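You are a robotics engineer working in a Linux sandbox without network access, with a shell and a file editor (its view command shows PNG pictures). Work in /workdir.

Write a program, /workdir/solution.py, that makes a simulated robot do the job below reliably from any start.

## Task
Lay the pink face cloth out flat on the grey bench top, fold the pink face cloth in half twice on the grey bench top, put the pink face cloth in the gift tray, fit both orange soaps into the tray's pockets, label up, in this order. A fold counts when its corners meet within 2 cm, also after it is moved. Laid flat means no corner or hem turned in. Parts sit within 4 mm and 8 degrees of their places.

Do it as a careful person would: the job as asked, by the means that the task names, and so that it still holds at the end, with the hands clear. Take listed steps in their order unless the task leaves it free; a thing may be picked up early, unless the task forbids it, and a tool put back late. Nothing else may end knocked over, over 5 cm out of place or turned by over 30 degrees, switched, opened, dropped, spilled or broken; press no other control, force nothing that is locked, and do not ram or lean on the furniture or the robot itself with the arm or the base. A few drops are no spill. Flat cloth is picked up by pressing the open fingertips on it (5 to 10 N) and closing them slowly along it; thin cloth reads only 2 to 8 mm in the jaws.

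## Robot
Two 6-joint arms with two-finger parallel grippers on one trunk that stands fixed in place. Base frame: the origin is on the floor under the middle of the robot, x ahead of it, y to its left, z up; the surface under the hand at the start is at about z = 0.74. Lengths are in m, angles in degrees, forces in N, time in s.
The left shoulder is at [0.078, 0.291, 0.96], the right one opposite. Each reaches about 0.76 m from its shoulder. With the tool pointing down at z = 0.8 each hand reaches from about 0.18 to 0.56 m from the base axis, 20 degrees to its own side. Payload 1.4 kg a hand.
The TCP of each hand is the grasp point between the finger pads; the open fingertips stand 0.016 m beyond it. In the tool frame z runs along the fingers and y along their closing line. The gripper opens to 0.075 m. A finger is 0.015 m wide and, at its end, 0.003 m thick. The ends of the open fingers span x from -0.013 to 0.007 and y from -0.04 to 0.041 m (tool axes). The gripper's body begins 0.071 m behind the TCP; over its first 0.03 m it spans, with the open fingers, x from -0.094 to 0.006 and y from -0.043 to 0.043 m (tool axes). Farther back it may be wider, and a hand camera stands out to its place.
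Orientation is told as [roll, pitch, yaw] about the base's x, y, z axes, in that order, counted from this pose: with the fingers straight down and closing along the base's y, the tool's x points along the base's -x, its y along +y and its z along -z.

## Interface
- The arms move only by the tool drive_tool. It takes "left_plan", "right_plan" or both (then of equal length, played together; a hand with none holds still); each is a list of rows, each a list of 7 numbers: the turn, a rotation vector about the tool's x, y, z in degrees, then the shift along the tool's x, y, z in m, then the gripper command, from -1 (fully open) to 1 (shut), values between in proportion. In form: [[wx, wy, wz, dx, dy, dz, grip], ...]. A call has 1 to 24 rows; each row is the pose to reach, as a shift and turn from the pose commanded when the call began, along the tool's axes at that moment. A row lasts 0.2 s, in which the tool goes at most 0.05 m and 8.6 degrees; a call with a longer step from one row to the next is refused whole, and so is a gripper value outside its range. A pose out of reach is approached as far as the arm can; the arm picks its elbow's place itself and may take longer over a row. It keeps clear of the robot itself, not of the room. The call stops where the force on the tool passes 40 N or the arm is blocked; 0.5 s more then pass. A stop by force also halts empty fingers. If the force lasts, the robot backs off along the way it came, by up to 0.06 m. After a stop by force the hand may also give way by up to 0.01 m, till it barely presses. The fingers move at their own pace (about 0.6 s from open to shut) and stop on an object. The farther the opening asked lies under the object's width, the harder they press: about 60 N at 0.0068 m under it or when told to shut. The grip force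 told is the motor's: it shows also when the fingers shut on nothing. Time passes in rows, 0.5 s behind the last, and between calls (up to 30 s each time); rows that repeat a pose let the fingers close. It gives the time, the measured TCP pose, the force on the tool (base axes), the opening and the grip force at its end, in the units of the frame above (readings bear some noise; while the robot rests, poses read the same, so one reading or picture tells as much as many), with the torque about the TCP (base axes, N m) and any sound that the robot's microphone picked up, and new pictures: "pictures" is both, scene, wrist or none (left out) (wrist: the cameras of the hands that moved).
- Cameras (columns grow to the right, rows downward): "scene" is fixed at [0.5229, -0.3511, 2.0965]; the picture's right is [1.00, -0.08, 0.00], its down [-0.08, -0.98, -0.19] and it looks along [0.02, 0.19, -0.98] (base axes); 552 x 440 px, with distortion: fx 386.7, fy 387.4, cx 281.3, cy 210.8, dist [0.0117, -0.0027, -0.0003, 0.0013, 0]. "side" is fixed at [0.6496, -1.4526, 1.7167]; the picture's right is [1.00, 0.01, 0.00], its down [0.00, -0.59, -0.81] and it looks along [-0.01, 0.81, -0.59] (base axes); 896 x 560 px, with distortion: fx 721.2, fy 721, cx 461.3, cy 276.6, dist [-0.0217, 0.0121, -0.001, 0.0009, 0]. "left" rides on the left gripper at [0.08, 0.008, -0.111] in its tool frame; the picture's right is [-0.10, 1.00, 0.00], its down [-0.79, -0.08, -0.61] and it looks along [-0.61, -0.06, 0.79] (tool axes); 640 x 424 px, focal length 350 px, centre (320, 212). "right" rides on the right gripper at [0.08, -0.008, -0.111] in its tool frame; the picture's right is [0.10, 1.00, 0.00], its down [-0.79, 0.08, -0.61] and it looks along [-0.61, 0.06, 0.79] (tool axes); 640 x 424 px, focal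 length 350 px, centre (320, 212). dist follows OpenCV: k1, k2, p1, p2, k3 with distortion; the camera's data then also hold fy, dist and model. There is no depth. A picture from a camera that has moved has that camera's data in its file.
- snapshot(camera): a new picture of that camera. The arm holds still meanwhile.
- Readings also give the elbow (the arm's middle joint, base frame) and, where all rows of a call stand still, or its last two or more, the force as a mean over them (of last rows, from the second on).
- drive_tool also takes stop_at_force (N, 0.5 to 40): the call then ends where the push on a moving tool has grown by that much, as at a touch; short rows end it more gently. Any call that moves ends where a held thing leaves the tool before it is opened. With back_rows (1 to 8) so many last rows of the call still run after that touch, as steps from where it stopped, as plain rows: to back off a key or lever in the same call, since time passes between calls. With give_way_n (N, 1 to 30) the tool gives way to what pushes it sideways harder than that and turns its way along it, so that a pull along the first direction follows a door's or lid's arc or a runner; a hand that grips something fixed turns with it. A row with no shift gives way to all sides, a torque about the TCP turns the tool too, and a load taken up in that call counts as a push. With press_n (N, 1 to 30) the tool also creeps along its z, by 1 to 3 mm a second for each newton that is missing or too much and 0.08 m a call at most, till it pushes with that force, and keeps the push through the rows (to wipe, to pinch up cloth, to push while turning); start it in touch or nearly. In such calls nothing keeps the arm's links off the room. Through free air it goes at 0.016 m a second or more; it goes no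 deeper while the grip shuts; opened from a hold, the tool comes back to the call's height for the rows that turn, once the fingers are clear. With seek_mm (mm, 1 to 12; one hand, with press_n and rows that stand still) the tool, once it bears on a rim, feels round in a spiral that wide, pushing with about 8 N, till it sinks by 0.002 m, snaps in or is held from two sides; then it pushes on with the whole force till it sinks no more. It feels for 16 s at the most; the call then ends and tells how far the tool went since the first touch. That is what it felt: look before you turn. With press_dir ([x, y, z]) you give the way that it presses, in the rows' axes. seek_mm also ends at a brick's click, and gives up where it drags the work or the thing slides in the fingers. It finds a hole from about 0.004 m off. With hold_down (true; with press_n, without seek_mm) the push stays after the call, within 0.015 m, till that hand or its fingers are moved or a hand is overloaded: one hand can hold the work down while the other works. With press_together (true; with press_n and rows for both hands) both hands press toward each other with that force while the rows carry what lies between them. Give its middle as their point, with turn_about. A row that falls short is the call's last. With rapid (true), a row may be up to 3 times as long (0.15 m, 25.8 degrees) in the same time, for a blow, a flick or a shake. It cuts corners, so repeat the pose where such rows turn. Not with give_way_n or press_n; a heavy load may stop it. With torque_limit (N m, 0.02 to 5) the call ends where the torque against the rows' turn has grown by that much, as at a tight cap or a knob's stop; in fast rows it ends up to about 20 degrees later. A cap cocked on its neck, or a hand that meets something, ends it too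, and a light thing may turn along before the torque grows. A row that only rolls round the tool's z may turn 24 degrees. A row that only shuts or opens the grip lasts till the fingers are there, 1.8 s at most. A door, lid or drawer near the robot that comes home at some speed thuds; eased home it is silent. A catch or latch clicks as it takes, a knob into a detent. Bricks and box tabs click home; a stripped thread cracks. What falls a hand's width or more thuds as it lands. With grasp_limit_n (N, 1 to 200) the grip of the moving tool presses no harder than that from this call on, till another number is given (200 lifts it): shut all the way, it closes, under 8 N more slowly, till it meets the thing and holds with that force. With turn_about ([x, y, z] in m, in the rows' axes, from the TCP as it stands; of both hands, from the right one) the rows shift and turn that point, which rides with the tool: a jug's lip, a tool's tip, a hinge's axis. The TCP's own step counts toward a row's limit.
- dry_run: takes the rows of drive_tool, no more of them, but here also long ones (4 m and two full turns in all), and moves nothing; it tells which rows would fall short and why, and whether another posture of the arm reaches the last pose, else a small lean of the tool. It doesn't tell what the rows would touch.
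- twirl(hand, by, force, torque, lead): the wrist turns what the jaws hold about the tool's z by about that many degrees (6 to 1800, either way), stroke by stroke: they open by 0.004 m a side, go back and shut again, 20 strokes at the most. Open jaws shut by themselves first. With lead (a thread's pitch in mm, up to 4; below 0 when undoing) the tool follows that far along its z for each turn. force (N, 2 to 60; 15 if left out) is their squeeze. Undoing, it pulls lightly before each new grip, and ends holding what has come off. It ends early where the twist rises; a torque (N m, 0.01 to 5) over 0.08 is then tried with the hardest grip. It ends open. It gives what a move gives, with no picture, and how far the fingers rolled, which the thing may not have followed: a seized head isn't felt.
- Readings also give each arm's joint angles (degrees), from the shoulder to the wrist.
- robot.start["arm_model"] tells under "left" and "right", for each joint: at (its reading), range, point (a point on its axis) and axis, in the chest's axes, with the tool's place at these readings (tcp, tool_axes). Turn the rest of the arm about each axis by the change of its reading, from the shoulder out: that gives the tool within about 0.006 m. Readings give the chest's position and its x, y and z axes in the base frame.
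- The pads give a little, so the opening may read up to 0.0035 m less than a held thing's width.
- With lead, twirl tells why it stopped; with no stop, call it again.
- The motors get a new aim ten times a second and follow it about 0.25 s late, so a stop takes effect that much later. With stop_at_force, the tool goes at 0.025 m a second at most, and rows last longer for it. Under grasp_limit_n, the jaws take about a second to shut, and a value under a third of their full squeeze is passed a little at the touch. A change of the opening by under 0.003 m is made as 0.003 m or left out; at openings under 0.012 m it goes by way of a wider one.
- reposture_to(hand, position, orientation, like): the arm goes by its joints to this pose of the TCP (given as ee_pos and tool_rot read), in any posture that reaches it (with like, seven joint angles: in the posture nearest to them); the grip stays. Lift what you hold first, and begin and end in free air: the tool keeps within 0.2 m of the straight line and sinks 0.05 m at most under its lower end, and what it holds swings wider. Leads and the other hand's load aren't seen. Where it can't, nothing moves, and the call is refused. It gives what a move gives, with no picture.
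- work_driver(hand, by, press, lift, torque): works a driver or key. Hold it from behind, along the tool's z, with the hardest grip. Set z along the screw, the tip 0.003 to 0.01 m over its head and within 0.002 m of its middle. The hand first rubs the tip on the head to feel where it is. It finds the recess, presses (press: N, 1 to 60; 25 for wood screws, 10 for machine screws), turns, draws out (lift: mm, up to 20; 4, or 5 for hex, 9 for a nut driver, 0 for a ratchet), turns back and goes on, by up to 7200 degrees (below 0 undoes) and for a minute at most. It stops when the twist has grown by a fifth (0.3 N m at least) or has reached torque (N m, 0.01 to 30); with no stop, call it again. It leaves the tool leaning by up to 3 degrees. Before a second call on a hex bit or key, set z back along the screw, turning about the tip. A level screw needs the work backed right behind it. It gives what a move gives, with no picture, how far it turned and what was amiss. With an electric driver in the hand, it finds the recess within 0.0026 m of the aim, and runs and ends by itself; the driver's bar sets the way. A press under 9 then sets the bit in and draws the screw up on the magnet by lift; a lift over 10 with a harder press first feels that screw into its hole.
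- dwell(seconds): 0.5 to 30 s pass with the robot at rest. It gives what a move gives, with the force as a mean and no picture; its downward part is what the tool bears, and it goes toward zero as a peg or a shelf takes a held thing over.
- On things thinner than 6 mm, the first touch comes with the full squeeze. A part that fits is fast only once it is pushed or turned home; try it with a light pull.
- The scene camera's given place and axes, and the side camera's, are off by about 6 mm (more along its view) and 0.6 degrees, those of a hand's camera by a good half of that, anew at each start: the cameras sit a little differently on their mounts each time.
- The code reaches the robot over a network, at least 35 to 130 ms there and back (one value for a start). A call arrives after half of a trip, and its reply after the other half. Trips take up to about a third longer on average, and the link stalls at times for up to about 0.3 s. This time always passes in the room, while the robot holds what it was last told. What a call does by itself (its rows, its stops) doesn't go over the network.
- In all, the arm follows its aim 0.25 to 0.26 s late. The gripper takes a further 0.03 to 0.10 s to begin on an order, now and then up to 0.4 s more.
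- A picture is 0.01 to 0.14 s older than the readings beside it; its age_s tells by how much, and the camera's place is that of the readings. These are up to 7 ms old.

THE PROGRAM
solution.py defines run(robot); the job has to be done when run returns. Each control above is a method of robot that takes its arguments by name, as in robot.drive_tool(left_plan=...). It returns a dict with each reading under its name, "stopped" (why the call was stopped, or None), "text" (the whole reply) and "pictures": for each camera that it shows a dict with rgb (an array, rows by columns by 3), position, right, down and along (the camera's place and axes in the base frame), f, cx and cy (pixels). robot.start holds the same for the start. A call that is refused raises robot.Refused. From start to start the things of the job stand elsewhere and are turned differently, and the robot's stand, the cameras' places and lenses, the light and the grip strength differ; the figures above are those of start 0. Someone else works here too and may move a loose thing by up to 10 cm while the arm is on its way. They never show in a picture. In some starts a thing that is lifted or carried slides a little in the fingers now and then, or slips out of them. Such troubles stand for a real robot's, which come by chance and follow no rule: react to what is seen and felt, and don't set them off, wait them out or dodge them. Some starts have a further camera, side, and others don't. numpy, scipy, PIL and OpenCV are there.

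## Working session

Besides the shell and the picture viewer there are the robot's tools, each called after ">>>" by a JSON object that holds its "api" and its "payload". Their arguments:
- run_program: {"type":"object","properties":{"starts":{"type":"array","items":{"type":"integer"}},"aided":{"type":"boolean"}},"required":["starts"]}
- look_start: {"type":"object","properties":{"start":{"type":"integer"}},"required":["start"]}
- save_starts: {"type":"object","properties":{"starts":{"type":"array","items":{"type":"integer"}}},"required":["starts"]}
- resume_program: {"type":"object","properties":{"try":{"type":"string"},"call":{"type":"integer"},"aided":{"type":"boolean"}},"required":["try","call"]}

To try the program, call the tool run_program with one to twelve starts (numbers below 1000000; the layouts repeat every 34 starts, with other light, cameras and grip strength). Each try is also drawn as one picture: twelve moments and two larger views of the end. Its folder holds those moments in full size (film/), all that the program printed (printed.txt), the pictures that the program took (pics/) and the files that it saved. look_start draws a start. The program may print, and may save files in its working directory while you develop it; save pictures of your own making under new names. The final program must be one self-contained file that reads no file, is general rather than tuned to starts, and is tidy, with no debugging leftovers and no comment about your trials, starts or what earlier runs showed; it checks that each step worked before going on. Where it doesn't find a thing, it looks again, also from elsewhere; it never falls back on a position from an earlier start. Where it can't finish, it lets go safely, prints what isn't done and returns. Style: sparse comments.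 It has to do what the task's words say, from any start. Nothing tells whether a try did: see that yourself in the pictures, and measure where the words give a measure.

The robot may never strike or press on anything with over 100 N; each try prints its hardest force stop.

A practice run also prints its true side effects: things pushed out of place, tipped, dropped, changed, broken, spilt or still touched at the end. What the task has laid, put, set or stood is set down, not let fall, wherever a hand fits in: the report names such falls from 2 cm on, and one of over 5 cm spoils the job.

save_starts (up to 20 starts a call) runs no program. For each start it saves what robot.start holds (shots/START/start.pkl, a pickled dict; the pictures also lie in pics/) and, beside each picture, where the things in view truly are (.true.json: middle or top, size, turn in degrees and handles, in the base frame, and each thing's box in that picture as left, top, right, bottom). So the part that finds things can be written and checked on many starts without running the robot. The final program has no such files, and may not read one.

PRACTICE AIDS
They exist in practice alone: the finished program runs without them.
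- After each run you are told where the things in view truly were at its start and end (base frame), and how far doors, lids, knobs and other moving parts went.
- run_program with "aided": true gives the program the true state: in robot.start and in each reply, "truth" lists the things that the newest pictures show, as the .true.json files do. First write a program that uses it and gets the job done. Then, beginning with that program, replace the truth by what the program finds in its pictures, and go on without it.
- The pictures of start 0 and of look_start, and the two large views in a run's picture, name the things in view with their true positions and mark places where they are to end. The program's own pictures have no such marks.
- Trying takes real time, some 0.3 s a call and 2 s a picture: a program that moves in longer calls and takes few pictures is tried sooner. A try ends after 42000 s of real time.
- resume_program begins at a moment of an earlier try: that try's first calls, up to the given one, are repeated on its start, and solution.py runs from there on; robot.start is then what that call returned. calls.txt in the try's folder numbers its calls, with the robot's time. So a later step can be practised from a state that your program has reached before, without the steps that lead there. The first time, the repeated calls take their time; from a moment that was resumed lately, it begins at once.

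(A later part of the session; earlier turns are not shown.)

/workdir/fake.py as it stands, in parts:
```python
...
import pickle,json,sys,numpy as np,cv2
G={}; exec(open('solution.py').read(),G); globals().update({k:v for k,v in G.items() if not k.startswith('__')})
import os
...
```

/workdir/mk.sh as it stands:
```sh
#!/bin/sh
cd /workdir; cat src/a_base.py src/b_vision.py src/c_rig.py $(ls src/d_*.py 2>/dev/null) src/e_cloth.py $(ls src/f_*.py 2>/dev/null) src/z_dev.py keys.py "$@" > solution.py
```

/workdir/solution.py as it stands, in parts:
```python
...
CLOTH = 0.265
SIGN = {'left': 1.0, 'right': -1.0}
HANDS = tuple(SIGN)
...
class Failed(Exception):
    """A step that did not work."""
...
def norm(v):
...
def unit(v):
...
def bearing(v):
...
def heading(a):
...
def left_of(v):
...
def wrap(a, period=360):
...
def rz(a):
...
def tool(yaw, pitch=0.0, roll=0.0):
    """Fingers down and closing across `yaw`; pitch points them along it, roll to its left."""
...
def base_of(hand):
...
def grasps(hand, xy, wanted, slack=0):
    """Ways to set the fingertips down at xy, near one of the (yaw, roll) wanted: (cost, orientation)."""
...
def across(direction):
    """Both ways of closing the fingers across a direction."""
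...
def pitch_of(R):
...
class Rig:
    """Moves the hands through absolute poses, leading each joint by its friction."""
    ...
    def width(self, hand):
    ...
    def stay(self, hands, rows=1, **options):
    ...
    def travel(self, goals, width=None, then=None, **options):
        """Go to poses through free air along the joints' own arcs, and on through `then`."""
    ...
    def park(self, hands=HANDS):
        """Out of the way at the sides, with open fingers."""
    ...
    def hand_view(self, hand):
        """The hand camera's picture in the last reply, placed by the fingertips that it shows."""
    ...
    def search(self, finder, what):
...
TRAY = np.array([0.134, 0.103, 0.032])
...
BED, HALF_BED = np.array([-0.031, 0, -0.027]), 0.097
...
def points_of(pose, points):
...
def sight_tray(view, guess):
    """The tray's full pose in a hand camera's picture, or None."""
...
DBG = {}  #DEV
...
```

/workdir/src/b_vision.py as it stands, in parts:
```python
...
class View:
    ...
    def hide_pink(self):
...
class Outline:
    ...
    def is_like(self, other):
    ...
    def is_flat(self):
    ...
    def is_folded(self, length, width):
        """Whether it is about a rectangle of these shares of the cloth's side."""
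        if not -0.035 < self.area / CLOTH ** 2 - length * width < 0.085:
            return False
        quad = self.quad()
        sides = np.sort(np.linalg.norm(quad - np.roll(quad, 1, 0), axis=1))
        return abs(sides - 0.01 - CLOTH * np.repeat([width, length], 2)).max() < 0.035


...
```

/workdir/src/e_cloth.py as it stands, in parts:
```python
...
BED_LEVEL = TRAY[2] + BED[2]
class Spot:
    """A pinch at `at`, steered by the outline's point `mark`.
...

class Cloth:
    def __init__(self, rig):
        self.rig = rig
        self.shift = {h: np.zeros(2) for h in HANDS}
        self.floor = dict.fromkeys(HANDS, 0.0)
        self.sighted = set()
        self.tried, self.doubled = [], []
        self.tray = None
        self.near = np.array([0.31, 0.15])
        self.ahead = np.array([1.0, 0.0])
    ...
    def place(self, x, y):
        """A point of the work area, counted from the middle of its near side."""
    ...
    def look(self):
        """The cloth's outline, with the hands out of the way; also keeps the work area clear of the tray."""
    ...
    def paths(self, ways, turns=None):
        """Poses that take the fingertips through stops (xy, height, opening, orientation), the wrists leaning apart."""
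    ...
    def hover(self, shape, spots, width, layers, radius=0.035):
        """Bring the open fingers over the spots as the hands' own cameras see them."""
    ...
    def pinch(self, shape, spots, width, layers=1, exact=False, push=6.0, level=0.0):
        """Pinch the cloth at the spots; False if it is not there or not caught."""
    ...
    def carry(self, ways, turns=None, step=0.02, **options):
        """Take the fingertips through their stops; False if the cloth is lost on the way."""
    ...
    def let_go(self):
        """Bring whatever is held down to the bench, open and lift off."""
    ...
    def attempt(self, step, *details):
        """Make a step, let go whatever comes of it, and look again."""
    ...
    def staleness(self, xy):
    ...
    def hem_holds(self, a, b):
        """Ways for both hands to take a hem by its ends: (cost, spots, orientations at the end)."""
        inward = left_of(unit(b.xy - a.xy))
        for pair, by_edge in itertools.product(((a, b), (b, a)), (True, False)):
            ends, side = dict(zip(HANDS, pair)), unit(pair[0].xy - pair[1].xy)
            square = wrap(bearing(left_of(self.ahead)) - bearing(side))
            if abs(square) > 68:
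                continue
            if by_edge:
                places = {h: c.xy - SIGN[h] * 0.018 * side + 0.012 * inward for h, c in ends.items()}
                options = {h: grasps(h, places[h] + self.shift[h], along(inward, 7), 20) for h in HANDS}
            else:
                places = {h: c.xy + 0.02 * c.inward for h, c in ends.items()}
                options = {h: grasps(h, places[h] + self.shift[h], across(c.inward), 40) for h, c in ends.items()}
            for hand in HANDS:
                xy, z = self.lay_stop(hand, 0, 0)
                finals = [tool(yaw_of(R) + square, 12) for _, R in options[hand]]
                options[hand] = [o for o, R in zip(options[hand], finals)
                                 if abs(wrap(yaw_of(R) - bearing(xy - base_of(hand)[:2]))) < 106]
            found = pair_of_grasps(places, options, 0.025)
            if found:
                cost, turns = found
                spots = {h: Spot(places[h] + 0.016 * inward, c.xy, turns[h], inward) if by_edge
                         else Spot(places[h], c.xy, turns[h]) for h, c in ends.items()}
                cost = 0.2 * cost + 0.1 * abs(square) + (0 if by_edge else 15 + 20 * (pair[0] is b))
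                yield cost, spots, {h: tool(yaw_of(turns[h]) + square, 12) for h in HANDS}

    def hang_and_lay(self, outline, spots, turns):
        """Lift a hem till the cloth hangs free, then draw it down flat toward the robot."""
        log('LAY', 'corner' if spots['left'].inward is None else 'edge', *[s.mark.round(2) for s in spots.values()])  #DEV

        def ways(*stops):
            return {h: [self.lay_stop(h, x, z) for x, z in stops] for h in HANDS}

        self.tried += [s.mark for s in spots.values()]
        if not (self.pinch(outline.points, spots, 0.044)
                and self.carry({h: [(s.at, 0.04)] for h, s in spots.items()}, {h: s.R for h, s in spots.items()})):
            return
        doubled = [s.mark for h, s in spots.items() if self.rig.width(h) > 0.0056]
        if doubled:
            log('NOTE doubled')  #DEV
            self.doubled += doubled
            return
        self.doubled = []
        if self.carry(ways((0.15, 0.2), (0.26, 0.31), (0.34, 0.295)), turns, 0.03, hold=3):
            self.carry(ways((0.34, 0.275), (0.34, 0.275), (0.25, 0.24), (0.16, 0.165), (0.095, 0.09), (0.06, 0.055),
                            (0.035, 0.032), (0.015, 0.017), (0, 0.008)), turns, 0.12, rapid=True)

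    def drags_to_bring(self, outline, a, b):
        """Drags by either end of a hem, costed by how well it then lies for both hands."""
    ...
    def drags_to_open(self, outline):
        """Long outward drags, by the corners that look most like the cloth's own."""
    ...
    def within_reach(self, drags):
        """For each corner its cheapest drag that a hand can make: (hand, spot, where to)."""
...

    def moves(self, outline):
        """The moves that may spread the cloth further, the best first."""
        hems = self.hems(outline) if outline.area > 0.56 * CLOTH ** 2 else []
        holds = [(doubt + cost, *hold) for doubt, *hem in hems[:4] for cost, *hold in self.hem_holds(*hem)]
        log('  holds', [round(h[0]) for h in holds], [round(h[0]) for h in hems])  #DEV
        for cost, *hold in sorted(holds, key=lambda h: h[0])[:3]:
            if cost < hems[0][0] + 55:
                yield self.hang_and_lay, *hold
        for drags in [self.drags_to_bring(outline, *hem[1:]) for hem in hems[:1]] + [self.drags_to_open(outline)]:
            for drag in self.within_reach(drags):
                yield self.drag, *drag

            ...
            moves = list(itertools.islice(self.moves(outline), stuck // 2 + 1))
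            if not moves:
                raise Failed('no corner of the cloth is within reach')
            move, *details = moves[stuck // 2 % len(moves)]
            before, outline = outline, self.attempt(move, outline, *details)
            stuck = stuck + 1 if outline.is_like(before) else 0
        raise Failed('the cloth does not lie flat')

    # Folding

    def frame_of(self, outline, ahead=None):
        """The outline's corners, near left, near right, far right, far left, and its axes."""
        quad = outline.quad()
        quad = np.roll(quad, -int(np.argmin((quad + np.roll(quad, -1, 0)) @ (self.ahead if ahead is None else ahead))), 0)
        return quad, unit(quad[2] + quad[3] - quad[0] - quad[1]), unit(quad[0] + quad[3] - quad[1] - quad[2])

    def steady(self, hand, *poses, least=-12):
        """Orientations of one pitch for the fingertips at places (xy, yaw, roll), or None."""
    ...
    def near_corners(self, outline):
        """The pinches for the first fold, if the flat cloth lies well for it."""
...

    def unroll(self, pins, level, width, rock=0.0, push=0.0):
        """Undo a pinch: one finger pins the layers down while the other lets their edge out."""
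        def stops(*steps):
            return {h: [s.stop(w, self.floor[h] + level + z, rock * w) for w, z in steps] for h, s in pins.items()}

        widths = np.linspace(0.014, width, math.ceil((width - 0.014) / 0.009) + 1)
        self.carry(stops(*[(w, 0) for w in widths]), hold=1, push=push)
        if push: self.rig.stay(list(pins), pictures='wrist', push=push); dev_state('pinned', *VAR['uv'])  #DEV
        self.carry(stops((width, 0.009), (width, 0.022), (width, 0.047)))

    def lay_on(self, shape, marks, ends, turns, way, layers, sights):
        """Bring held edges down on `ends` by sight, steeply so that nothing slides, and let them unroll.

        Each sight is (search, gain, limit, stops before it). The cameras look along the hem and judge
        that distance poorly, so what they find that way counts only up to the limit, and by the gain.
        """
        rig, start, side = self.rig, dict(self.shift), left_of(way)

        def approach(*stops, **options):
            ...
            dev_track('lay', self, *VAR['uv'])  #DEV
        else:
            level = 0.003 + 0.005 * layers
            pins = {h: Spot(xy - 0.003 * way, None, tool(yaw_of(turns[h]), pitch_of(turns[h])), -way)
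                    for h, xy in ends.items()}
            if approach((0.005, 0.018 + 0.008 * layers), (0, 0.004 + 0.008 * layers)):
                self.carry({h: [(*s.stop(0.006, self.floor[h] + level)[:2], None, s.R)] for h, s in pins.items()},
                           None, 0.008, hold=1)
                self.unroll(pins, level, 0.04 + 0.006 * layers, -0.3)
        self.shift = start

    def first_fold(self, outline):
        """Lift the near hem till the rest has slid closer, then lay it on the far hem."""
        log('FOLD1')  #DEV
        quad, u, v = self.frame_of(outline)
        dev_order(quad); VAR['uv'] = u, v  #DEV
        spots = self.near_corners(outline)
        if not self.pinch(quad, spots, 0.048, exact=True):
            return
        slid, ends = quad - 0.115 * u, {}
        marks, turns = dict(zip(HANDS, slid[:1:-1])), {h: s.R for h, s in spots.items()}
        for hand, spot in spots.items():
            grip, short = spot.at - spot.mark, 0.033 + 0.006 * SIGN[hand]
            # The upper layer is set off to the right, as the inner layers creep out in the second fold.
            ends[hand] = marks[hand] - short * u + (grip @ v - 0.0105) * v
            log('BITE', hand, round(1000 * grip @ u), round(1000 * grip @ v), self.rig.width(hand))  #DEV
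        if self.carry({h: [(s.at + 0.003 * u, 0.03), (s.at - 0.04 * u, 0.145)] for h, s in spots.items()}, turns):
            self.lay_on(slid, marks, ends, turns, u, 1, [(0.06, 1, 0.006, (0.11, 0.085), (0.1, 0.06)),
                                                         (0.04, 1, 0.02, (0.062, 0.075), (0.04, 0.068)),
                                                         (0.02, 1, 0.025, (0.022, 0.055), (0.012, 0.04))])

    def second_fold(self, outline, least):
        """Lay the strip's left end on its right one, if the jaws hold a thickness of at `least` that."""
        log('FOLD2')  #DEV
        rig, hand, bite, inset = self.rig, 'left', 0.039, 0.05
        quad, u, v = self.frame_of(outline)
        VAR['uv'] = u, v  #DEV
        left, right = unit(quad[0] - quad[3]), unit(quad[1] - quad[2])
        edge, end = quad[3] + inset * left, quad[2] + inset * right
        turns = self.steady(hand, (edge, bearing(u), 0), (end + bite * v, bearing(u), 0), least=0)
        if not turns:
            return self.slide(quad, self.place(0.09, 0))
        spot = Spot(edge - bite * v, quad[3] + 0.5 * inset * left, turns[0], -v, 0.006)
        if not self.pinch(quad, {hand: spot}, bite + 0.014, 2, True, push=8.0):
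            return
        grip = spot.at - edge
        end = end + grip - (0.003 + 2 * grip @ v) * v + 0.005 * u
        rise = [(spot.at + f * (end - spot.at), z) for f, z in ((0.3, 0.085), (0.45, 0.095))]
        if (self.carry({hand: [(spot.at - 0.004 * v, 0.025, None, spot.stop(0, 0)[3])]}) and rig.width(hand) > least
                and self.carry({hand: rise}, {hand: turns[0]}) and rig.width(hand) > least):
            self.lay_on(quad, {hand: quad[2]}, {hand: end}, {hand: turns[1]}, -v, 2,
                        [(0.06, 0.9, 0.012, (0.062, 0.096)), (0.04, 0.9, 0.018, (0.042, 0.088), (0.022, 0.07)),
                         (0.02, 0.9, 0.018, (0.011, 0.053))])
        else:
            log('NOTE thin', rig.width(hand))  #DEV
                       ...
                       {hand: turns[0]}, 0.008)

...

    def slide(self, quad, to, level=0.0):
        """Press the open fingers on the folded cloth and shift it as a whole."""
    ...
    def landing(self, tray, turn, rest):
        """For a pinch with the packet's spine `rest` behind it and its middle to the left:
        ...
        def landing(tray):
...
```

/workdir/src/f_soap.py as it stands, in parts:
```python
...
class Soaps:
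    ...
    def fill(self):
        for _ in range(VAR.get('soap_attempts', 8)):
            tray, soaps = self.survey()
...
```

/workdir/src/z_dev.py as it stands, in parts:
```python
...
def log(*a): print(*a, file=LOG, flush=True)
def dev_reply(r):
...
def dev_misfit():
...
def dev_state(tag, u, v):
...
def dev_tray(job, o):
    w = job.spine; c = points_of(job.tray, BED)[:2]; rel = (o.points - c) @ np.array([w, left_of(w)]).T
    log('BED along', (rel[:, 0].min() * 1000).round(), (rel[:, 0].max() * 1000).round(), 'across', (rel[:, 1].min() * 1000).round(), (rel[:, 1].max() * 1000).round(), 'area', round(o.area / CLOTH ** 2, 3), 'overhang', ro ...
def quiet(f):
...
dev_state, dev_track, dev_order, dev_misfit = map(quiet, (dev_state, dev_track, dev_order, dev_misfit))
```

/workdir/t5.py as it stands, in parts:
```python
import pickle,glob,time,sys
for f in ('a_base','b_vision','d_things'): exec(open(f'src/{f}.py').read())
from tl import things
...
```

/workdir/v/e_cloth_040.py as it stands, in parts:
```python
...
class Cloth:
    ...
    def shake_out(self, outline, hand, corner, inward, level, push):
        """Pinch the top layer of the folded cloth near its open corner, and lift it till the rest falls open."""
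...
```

View /workdir/v/m0.png

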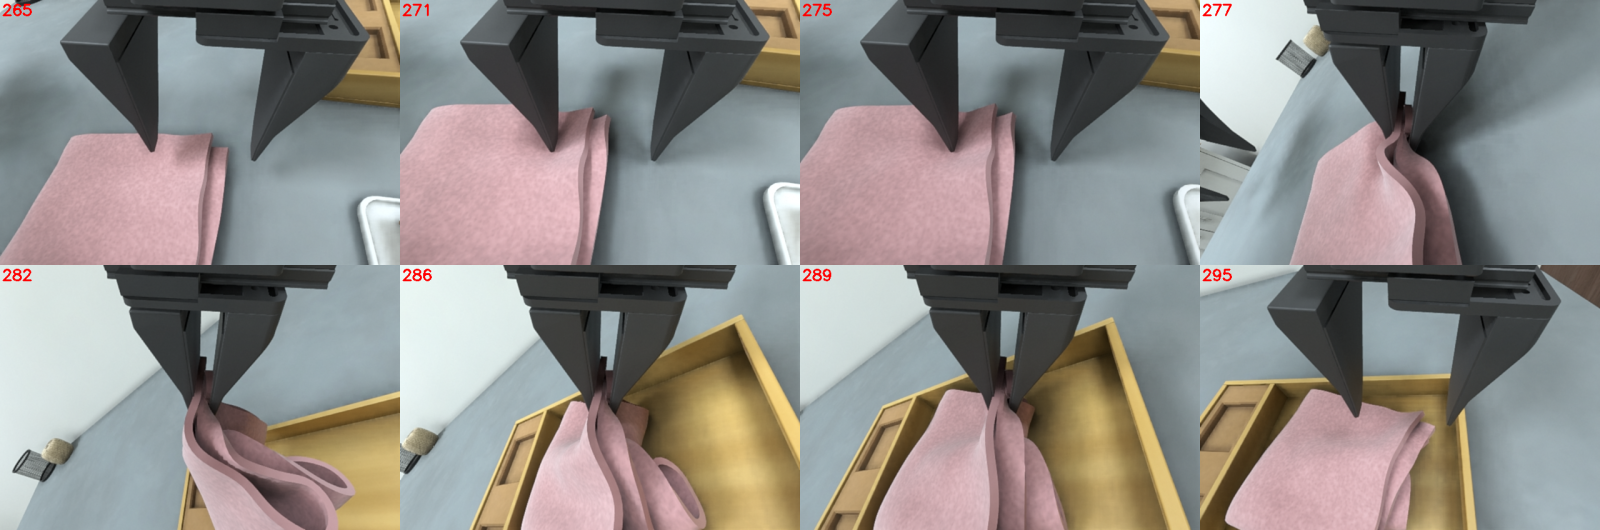

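```bash
cd /workdir && cp src/e_cloth.py v/e_cloth_044.py && python3 - <<'E'
p='src/e_cloth.py'; s=open(p).read()
def rep(a,b):
    global s
    assert s.count(a)==1,(a,s.count(a)); s=s.replace(a,b)
def cut(a,b,new):
    global s
    i=s.index(a); j=s.index(b,i) if b else len(s); s=s[:i]+new+s[j:]

# spreading
rep("if abs(square) > 68:","if abs(square) > 92:")
rep("cost = 0.2 * cost + 0.1 * abs(square) + (0 if by_edge else 15 + 20 * (pair[0] is b))",
    "cost = (0.2 * cost + 0.1 * abs(square) + 0.5 * max(abs(square) - 68, 0)\n                        + (0 if by_edge else 15 + 20 * (pair[0] is b)))")
cut("        doubled = [s.mark for h, s in spots.items()","        if self.carry(ways((0.15, 0.2)",
'''        # A thick hold may be a crease and not a corner: it is used only when met for the second time.
        doubled = [h for h in spots if self.rig.width(h) > 0.0056]
        if doubled and not self.doubled:
            log('NOTE doubled')  #DEV
            self.doubled = [spots[h].mark for h in doubled]
            return
        self.doubled = 2 * [self.place(0, SIGN[h] * CLOTH / 2) for h in doubled]
''')
cut("    def moves(self, outline):","    # Folding",
'''    def shake_out(self, outline):
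        """Lift the cloth by one point till it hangs free, and draw it down over the work area."""
        holds = []
        for corner, depth in itertools.product(outline.corners, (0.025, 0.045, 0.07)):
            at = corner.xy + depth * corner.inward
            inside, outside = -self.overhang(at), (abs(self.in_tray(at)) - TRAY[:2]).max()
            for hand in HANDS if max(inside, outside) > 0.033 else ():
                holds += [(cost + 600 * depth + 25 * self.staleness(corner.xy), hand, Spot(at, corner.xy, R), inside > 0)
                          for cost, R in grasps(hand, at + self.shift[hand], across(corner.inward), 60)[:1]]
        if not holds:
            raise Failed('no hand can pinch the cloth')
        _, hand, spot, on_bed = min(holds, key=lambda h: h[0])
        log('SHAKE', hand, spot.at, on_bed)  #DEV
        self.tried.append(spot.mark)
        self.doubled = []
        far, near = self.place(0.22, 0.02 * SIGN[hand]), self.place(0, 0.02 * SIGN[hand])
        turn = {hand: tool(bearing(far - base_of(hand)[:2]))}
        if (self.pinch(outline.points, {hand: spot}, 0.044, 3, level=BED_LEVEL * on_bed)
                and self.carry({hand: [(spot.at, 0.1)]}, {hand: spot.R})
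                and self.carry({hand: [(spot.at, 0.33), (far, 0.4)]}, turn, 0.035, hold=4)):
            self.carry({hand: [(far, 0.3), ((far + near) / 2, 0.1), (near, 0.025), (near, 0.007)]}, turn, 0.035)

    def moves(self, outline):
        """The moves that may spread the cloth further, the best first."""
        hems = self.hems(outline) if outline.area > 0.56 * CLOTH ** 2 else []
        holds = [(doubt + cost, *hold) for doubt, *hem in hems[:4] for cost, *hold in self.hem_holds(*hem)]
        log('  holds', [round(h[0]) for h in holds], [round(h[0]) for h in hems])  #DEV
        for cost, *hold in sorted(holds, key=lambda h: h[0])[:3]:
            if cost < hems[0][0] + 55:
                yield self.hang_and_lay, *hold
        for drags in [self.drags_to_bring(outline, *hem[1:]) for hem in hems[:1]] + [self.drags_to_open(outline)]:
            for drag in self.within_reach(drags):
                yield self.drag, *drag
        yield self.shake_out,

    def spread(self, outline, tangled):
        """Work on the cloth till it lies flat where both hands can fold it."""
        stuck, best, idle = 0, 0.0, 6 * tangled
        for _ in range(40):
            if outline.is_flat() and self.near_corners(outline):
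                return outline
            if outline.area > best + 0.002:
                best, idle = outline.area, idle * (not best)
            if idle > 5 or (abs(self.in_tray(outline.points)) < TRAY[:2]).all(1).any():
                moves, best, idle = [(self.shake_out,)], 0.0, -1
            else:
                moves = list(itertools.islice(self.moves(outline), stuck // 2 + 1))
            move, *details = moves[stuck // 2 % len(moves)]
            before, outline = outline, self.attempt(move, outline, *details)
            stuck, idle = stuck + 1 if outline.is_like(before) else 0, idle + 1
        raise Failed('the cloth does not lie flat')

''')
cut("    def unroll(self","    def lay_on(",
'''    def unroll(self, pins, level, width, rock=0.0, sweep=0.0):
        """Undo a pinch: one finger pins the layers down while the other lets their edge out.

        The pinning finger leaves by a `sweep` over the edge, which lays it down if it still stands.
        """
        def stop(spot, w, z, out):
            xy, *rest = spot.stop(w, z, rock * w)
            return xy - out * sweep * spot.inward, *rest

        def stops(*steps):
            return {h: [stop(s, w, self.floor[h] + level + z, out) for w, z, out in steps] for h, s in pins.items()}

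        widths = np.linspace(0.014, width, math.ceil((width - 0.014) / 0.009) + 1)
        self.carry(stops(*[(w, 0, 0) for w in widths]), hold=1)
        self.carry(stops((width, 0.009, 0), (width, 0.018, 0.1), (width, 0.025, 0.8), (width, 0.047, 1)))

''')
rep("self.unroll(pins, level, 0.04 + 0.006 * layers, -0.3)","self.unroll(pins, level, 0.04 + 0.006 * layers, -0.3, 0.03 * (layers == 1))")
rep("""            grip, short = spot.at - spot.mark, 0.033 + 0.006 * SIGN[hand]
""","""            grip = spot.at - spot.mark
            short = grip @ u + 0.002 + 0.008 * SIGN[hand]
""")
rep("(grip @ v - 0.0105) * v","(grip @ v - 0.013) * v")
rep("return self.slide(quad, self.place(0.09, 0))","return self.slide(quad, self.place(0.09, 0))")
cut("    def slide(self",None,
'''    def slide(self, quad, to):
        """Press the open fingers on the folded cloth and shift it as a whole."""
        log('SLIDE', quad.mean(0), to)  #DEV
        at = quad.mean(0)
        for hand in sorted(HANDS, key=lambda h: norm(at - base_of(h)[:2])):
            yaw = bearing(at - base_of(hand)[:2])
            turns = self.steady(hand, (at, yaw, 0), (to, yaw, 0))
            if turns:
                break
        else:
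            raise Failed('the folded cloth is out of reach')
        turn = {hand: turns[0]}
        if (self.hover(quad, {hand: Spot(at, at, turns[0])}, 0.066, 4, 0.07)
                and self.carry({hand: [(at, 0.012)]}, turn, 0.01)
                and self.carry({hand: [(at, 0.009)]}, turn, push=5.0, hold=1)):
            self.carry({hand: [(to, 0.009)]}, turn, 0.01, push=5.0, hold=1)

    def in_tray(self, points):
        return (points - self.tray[0][:2]) @ self.tray[1][:2, :2]

    def overhang(self, points):
        """How far the points reach beyond the tray's bed."""
        return abs(self.in_tray(points) - BED[:2]).max() - HALF_BED

    def stow_plan(self, at, inward, off):
        """How best to pinch the packet at a place and land it: (orientation, turn in the tray), or None."""
        hand, plans, yaw = 'right', [], bearing(inward) - 90
        poses = (at - 0.025 * inward, yaw, 8), (at, yaw, 40)
        for turn in (0, 90, 180, 270):
            end, trail = landing(self.tray, turn, off)
            azimuth, final = bearing(end - base_of(hand)[:2]), bearing(trail) - 90
            if abs(wrap(final - azimuth)) < 100:
                both = self.steady(hand, *poses, (end, final, 35), (end + 0.06 * trail, final, 40),
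                                   (end - 0.025 * trail, final, 10), least=-4)
                turns = both or self.steady(hand, *poses, least=-4)
                if turns:
                    pitch = pitch_of(turns[0])
                    plans.append((abs(pitch) + 50 * (not both) + 0.1 * abs(wrap(final - yaw)), tool(yaw, pitch), turn))
        log('  plans', [(round(c), round(pitch_of(R)), t) for c, R, t in plans])  #DEV
        return min(plans, key=lambda p: p[0])[1:] if plans else None

    def stow(self, outline, bite, least):
        """Scoop the packet up beside its open corner and draw it down into the tray."""
        log('STOW')  #DEV
        rig, hand = self.rig, 'right'
        quad, u, v = self.frame_of(outline, self.spine)
        at, axes = quad[1] + 0.027 * unit(quad[0] - quad[1]) + bite * u, np.array([u, v])
        plan = self.stow_plan(at, u, axes @ (at - quad.mean(0)))
        if not plan:
            return self.slide(quad, self.place(0.06, -0.07))
        R, turn = plan
        spot = Spot(at, quad[1] + 0.02 * v, R, u, 0.012)

        def goal(tray):
            end, trail = landing(tray, turn, axes @ (spot.at - quad.mean(0)))
            return Spot(end, None, rz(math.radians(bearing(trail) - bearing(u))) @ R, trail, 0.008, spot.trim)

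        def down(*stops, **options):
            return self.carry({hand: [(end.at + x * end.inward, self.floor[hand] + BED_LEVEL + z, None,
                                       end.stop(0, 0, 0.004 * (z > 0.03))[3]) for x, z in stops]}, **options)

        def find_bed():
            shift, view = np.r_[self.shift[hand], 0], rig.hand_view(hand)
            view.hide_pink()
            seen = sight_tray(view, (self.tray[0] + shift, self.tray[1]))
            log('  tray', None if seen is None else (seen[0] - self.tray[0] - shift) * 1000, DBG); DBG.clear()  #DEV
            return seen

        end = goal(self.tray)
        above = self.paths({hand: [(end.at + 0.02 * end.inward, 0.1, None, end.stop(0, 0)[3])]})[hand][0][:2]
        rig.travel({hand: above}, 0.06, hold=1, pictures='wrist')
        seen = find_bed()
        if not self.pinch(quad, {hand: spot}, bite + 0.018, 4, True, 8.0):
            return
        rig.stay([hand], pictures='wrist'); dev_state('held', u, v)  #DEV
        if rig.width(hand) < least:
            log('NOTE thin', rig.width(hand))  #DEV
            return self.unroll({hand: spot}, 0.013, bite + 0.012)
        end = goal(self.tray if seen is None else (seen[0] - np.r_[self.shift[hand], 0], seen[1]))
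        if not (self.carry({hand: [(spot.at + x * u, z) for x, z in ((0.005, 0.045), (0.025, 0.095), (0.03, 0.15))]},
                           {hand: spot.stop(0, 0)[3]})
                and down((0.06, 0.15), step=0.025, hold=1, pictures='wrist')):
            return
        # The tray may have been moved meanwhile.
        seen = find_bed()
        if seen is not None:
            anew = goal((seen[0] - np.r_[self.shift[hand], 0], seen[1]))
            if norm(anew.at - end.at) > 0.02:
                log('NOTE tray moved', anew.at - end.at)  #DEV
                end = anew
                down((0.06, 0.15), step=0.025, hold=1)
        if (down((0.055, 0.105), (0.035, 0.069), (0.013, 0.044), step=0.012)
                and down((0.002, 0.029), (0, 0.022), step=0.01, hold=1)):
            self.spine = end.inward
            rig.stay([hand], pictures='wrist'); dev_state('down', self.spine, left_of(self.spine))  #DEV
            self.unroll({hand: end}, 0.013 + BED_LEVEL, bite + 0.012)
            rig.stay([hand], pictures='wrist')  #DEV

    # The whole

    def fold(self, outline):
        """Lay the cloth flat and fold it twice; returns the outline and whether it is a packet."""
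        outline = self.attempt(self.first_fold, outline)
        dev_state('fold1', *VAR['uv'])  #DEV
        for least in (0.0058, 0.0058, 0.0058, 0.003, 0.003):
            if not outline.is_folded(1, 0.5):
                break
            self.spine = left_of(self.frame_of(outline)[1])
            outline = self.attempt(self.second_fold, outline, least)
            dev_state('fold2', self.spine, left_of(self.spine))  #DEV
        return outline

    def put_in(self, outline):
        """Stow the packet as long as it lies folded on the bench."""
        for bite, least in ((0.046, 0.007), (0.052, 0.007), (0.052, 0.007), (0.052, 0.005), (0.052, 0.005)):
            if not outline.is_folded(0.5, 0.5) or self.touches_tray(outline):
                break
            outline = self.attempt(self.stow, outline, bite, least)
            dev_state('stow', self.spine, left_of(self.spine)); dev_tray(self, outline)  #DEV
        return outline

    def touches_tray(self, outline):
        return (abs(self.in_tray(outline.points)) < TRAY[:2] - 0.004).all(1).any()

    def finish(self):
        """Spread, fold and stow the cloth, beginning anew whenever it comes undone."""
        outline = self.look()
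        for rounds in range(5):
            outline = self.spread(outline, rounds and outline.area < 0.56 * CLOTH ** 2)
            outline = self.put_in(self.fold(outline))
            if outline.is_folded(0.5, 0.5) and self.overhang(outline.points) < 0.012:
                return
        raise Failed('the cloth does not lie folded in the tray')
''')
rep("if idle > 5 or (abs(self.in_tray(outline.points)) < TRAY[:2]).all(1).any():","if idle > 5 or self.touches_tray(outline):")
rep('''"""Lay the cloth flat and fold it twice; returns the outline and whether it is a packet."""''','''"""Fold the flat cloth twice."""''')
rep("class Cloth:\n",'''def landing(tray, turn, off):
    """Where a pinch, `off` the packet's middle, ends on the tray's bed, and the way to the packet's spine."""
    trail = heading(bearing(tray[1][:, 0]) + turn)
    return points_of(tray, BED)[:2] + (off[0] + 0.004) * trail + off[1] * left_of(trail), trail


class Cloth:
''')
open(p,'w').write(s)

p='src/b_vision.py'; s=open(p).read()
rep("if not -0.035 < self.area / CLOTH ** 2 - length * width < 0.085:","if not -0.02 < self.area / CLOTH ** 2 - length * width < 0.075:")
open(p,'w').write(s)
p='src/f_soap.py'; s=open(p).read()
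rep("for _ in range(VAR.get('soap_attempts', 8)):","for _ in range(8):")
open(p,'w').write(s)
p='src/z_dev.py'; s=open(p).read()
rep("job.overhang(o)","job.overhang(o.points)")
open(p,'w').write(s)
E
cat > src/g_run.py <<'E'


def run(robot):
    rig = Rig(robot)
    cloth, soaps = Cloth(rig), Soaps(rig)
    left = ['folding the cloth and putting it in the tray', 'fitting the soaps']
    try:
        for step in (cloth.finish, soaps.fill):
            step()
            left.pop(0)
    except (Failed, robot.Refused) as why:
        print(f'Not done: {" and ".join(left)} ({why}).')
    try:
        cloth.let_go()
        rig.park()
    except (Failed, robot.Refused) as why:
        print(f'The hands could not be parked ({why}).')
E
cat > src/x31.py <<'E'
real_run=run
def run(robot):
    dev_reply(robot.start); VAR['cap']=CAP
    try: real_run(robot)
    except Exception: log('  | EXC',traceback.format_exc()[-600:])
    log('END',NOW[0],dev_misfit())
CAP=420
E
cat > strip.py <<'E'
import re
s=''.join(open(f'src/{n}.py').read() for n in ('a_base','b_vision','c_rig','d_things','e_cloth','f_soap','g_run'))
s='\n'.join(l for l in s.split('\n') if '#DEV' not in l)
s=re.sub(r'\n+(# -{20})',r'\n\n\n\1',s); s=re.sub(r'\n{4,}','\n\n\n',s).rstrip()+'\n'
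assert not re.search(r'\b(VAR|DBG|log\(|dev_|NOW|TRUTH)',s.replace('np.log(','')),re.findall(r'.*\b(?:VAR|DBG|log\(|dev_|NOW|TRUTH).*',s)
open('solution.py','w').write(s); compile(s,'solution.py','exec'); print(len(s.split('\n')),'lines')
E
python3 strip.py; python3 -m pyflakes solution.py 2>&1 | head; ./mk.sh src/g_run.py src/x31.py;  W=0.0104 SEQ="[0,1,2,3,4,4]" python3 fake.py 4; grep EXC -A12 log.txt; grep "^STOW\|plans\|NOTE [^a]\|SLIDE\|^PULL\|^LAY\|^FOLD\|^SHAKE" log.txt | tr '\n' ' '
```

```text
1735 lines
python3.13: No module named pyflakes
4 421.5999999999996
  | EXC Traceback (most recent call last):
  File "<string>", line 1892, in run
  File "<string>", line 1880, in run
  File "<string>", line 1572, in finish
  File "<string>", line 1306, in spread
  File "<string>", line 1123, in attempt
TimeoutError

END 421.5999999999996  tray [0.444, -0.238] -79.0
PULL left [0.506 0.251] [0.28 0.27] LAY edge [0.29 0.27] [0.28 0.02] NOTE doubled FOLD1 FOLD2 STOW   plans [(16, 8, 90), (9, 8, 180), (68, 8, 270)] STOW   plans [(12, 4, 90), (5, 4, 180), (64, 4, 270)] STOW   plans [(12, 4, 90), (5, 4, 180), (64, 4, 270)] STOW   plans [(12, 4, 90), (5, 4, 180), (64, 4, 270)] STOW   plans [(12, 4, 90), (5, 4, 180), (64, 4, 270)] SHAKE right [0.448 0.038] False PULL left [0.332 0.154] [0.28 0.27] PULL left [0.467 0.153] [0.55 0.32] 
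```

```bash
cd /workdir && sed -i 's/for rounds in range(5):/for rounds in range(8):/; s/if norm(anew.at - end.at) > 0.02:/if norm(anew.at - end.at) > 0.025:/' src/e_cloth.py && ./mk.sh src/g_run.py src/x31.py && W=0.0045 SEQ="[0,1,1,1,1,1,1,1,1,1,1,2,3,4,4]" python3 fake.py 1; grep EXC -A12 log.txt | tail -4; grep "^STOW\|plans\|NOTE [^a]\|SLIDE\|^PULL\|^LAY\|^FOLD\|^SHAKE" log.txt | tr '\n' ' '
```

```text
1 453.1999999999998
  File "<string>", line 1123, in attempt
TimeoutError

END 453.1999999999998  tray [0.406, -0.315] -84.0
PULL left [0.407 0.186] [0.31 0.03] LAY edge [0.3  0.27] [0.28 0.02] LAY edge [0.3  0.27] [0.28 0.02] LAY corner [0.3  0.27] [0.28 0.02] LAY corner [0.3  0.27] [0.28 0.02] PULL left [0.537 0.283] [0.52 0.35] PULL left [0.537 0.283] [0.52 0.35] SHAKE left [0.442 0.06 ] False PULL left [0.295 0.271] [0.31 0.32] PULL left [0.295 0.271] [0.28 0.19] PULL left [0.295 0.271] [0.28 0.19] FOLD1 FOLD2 NOTE thin 0.0045 STOW   plans [(16, 8, 90), (9, 8, 180), (68, 8, 270)] NOTE thin 0.0045 STOW   plans [(12, 4, 90), (5, 4, 180), (64, 4, 270)] NOTE thin 0.0045 STOW   plans [(12, 4, 90), (5, 4, 180), (64, 4, 270)] NOTE thin 0.0045 STOW   plans [(12, 4, 90), (5, 4, 180), (64, 4, 270)] NOTE thin 0.0045 
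```

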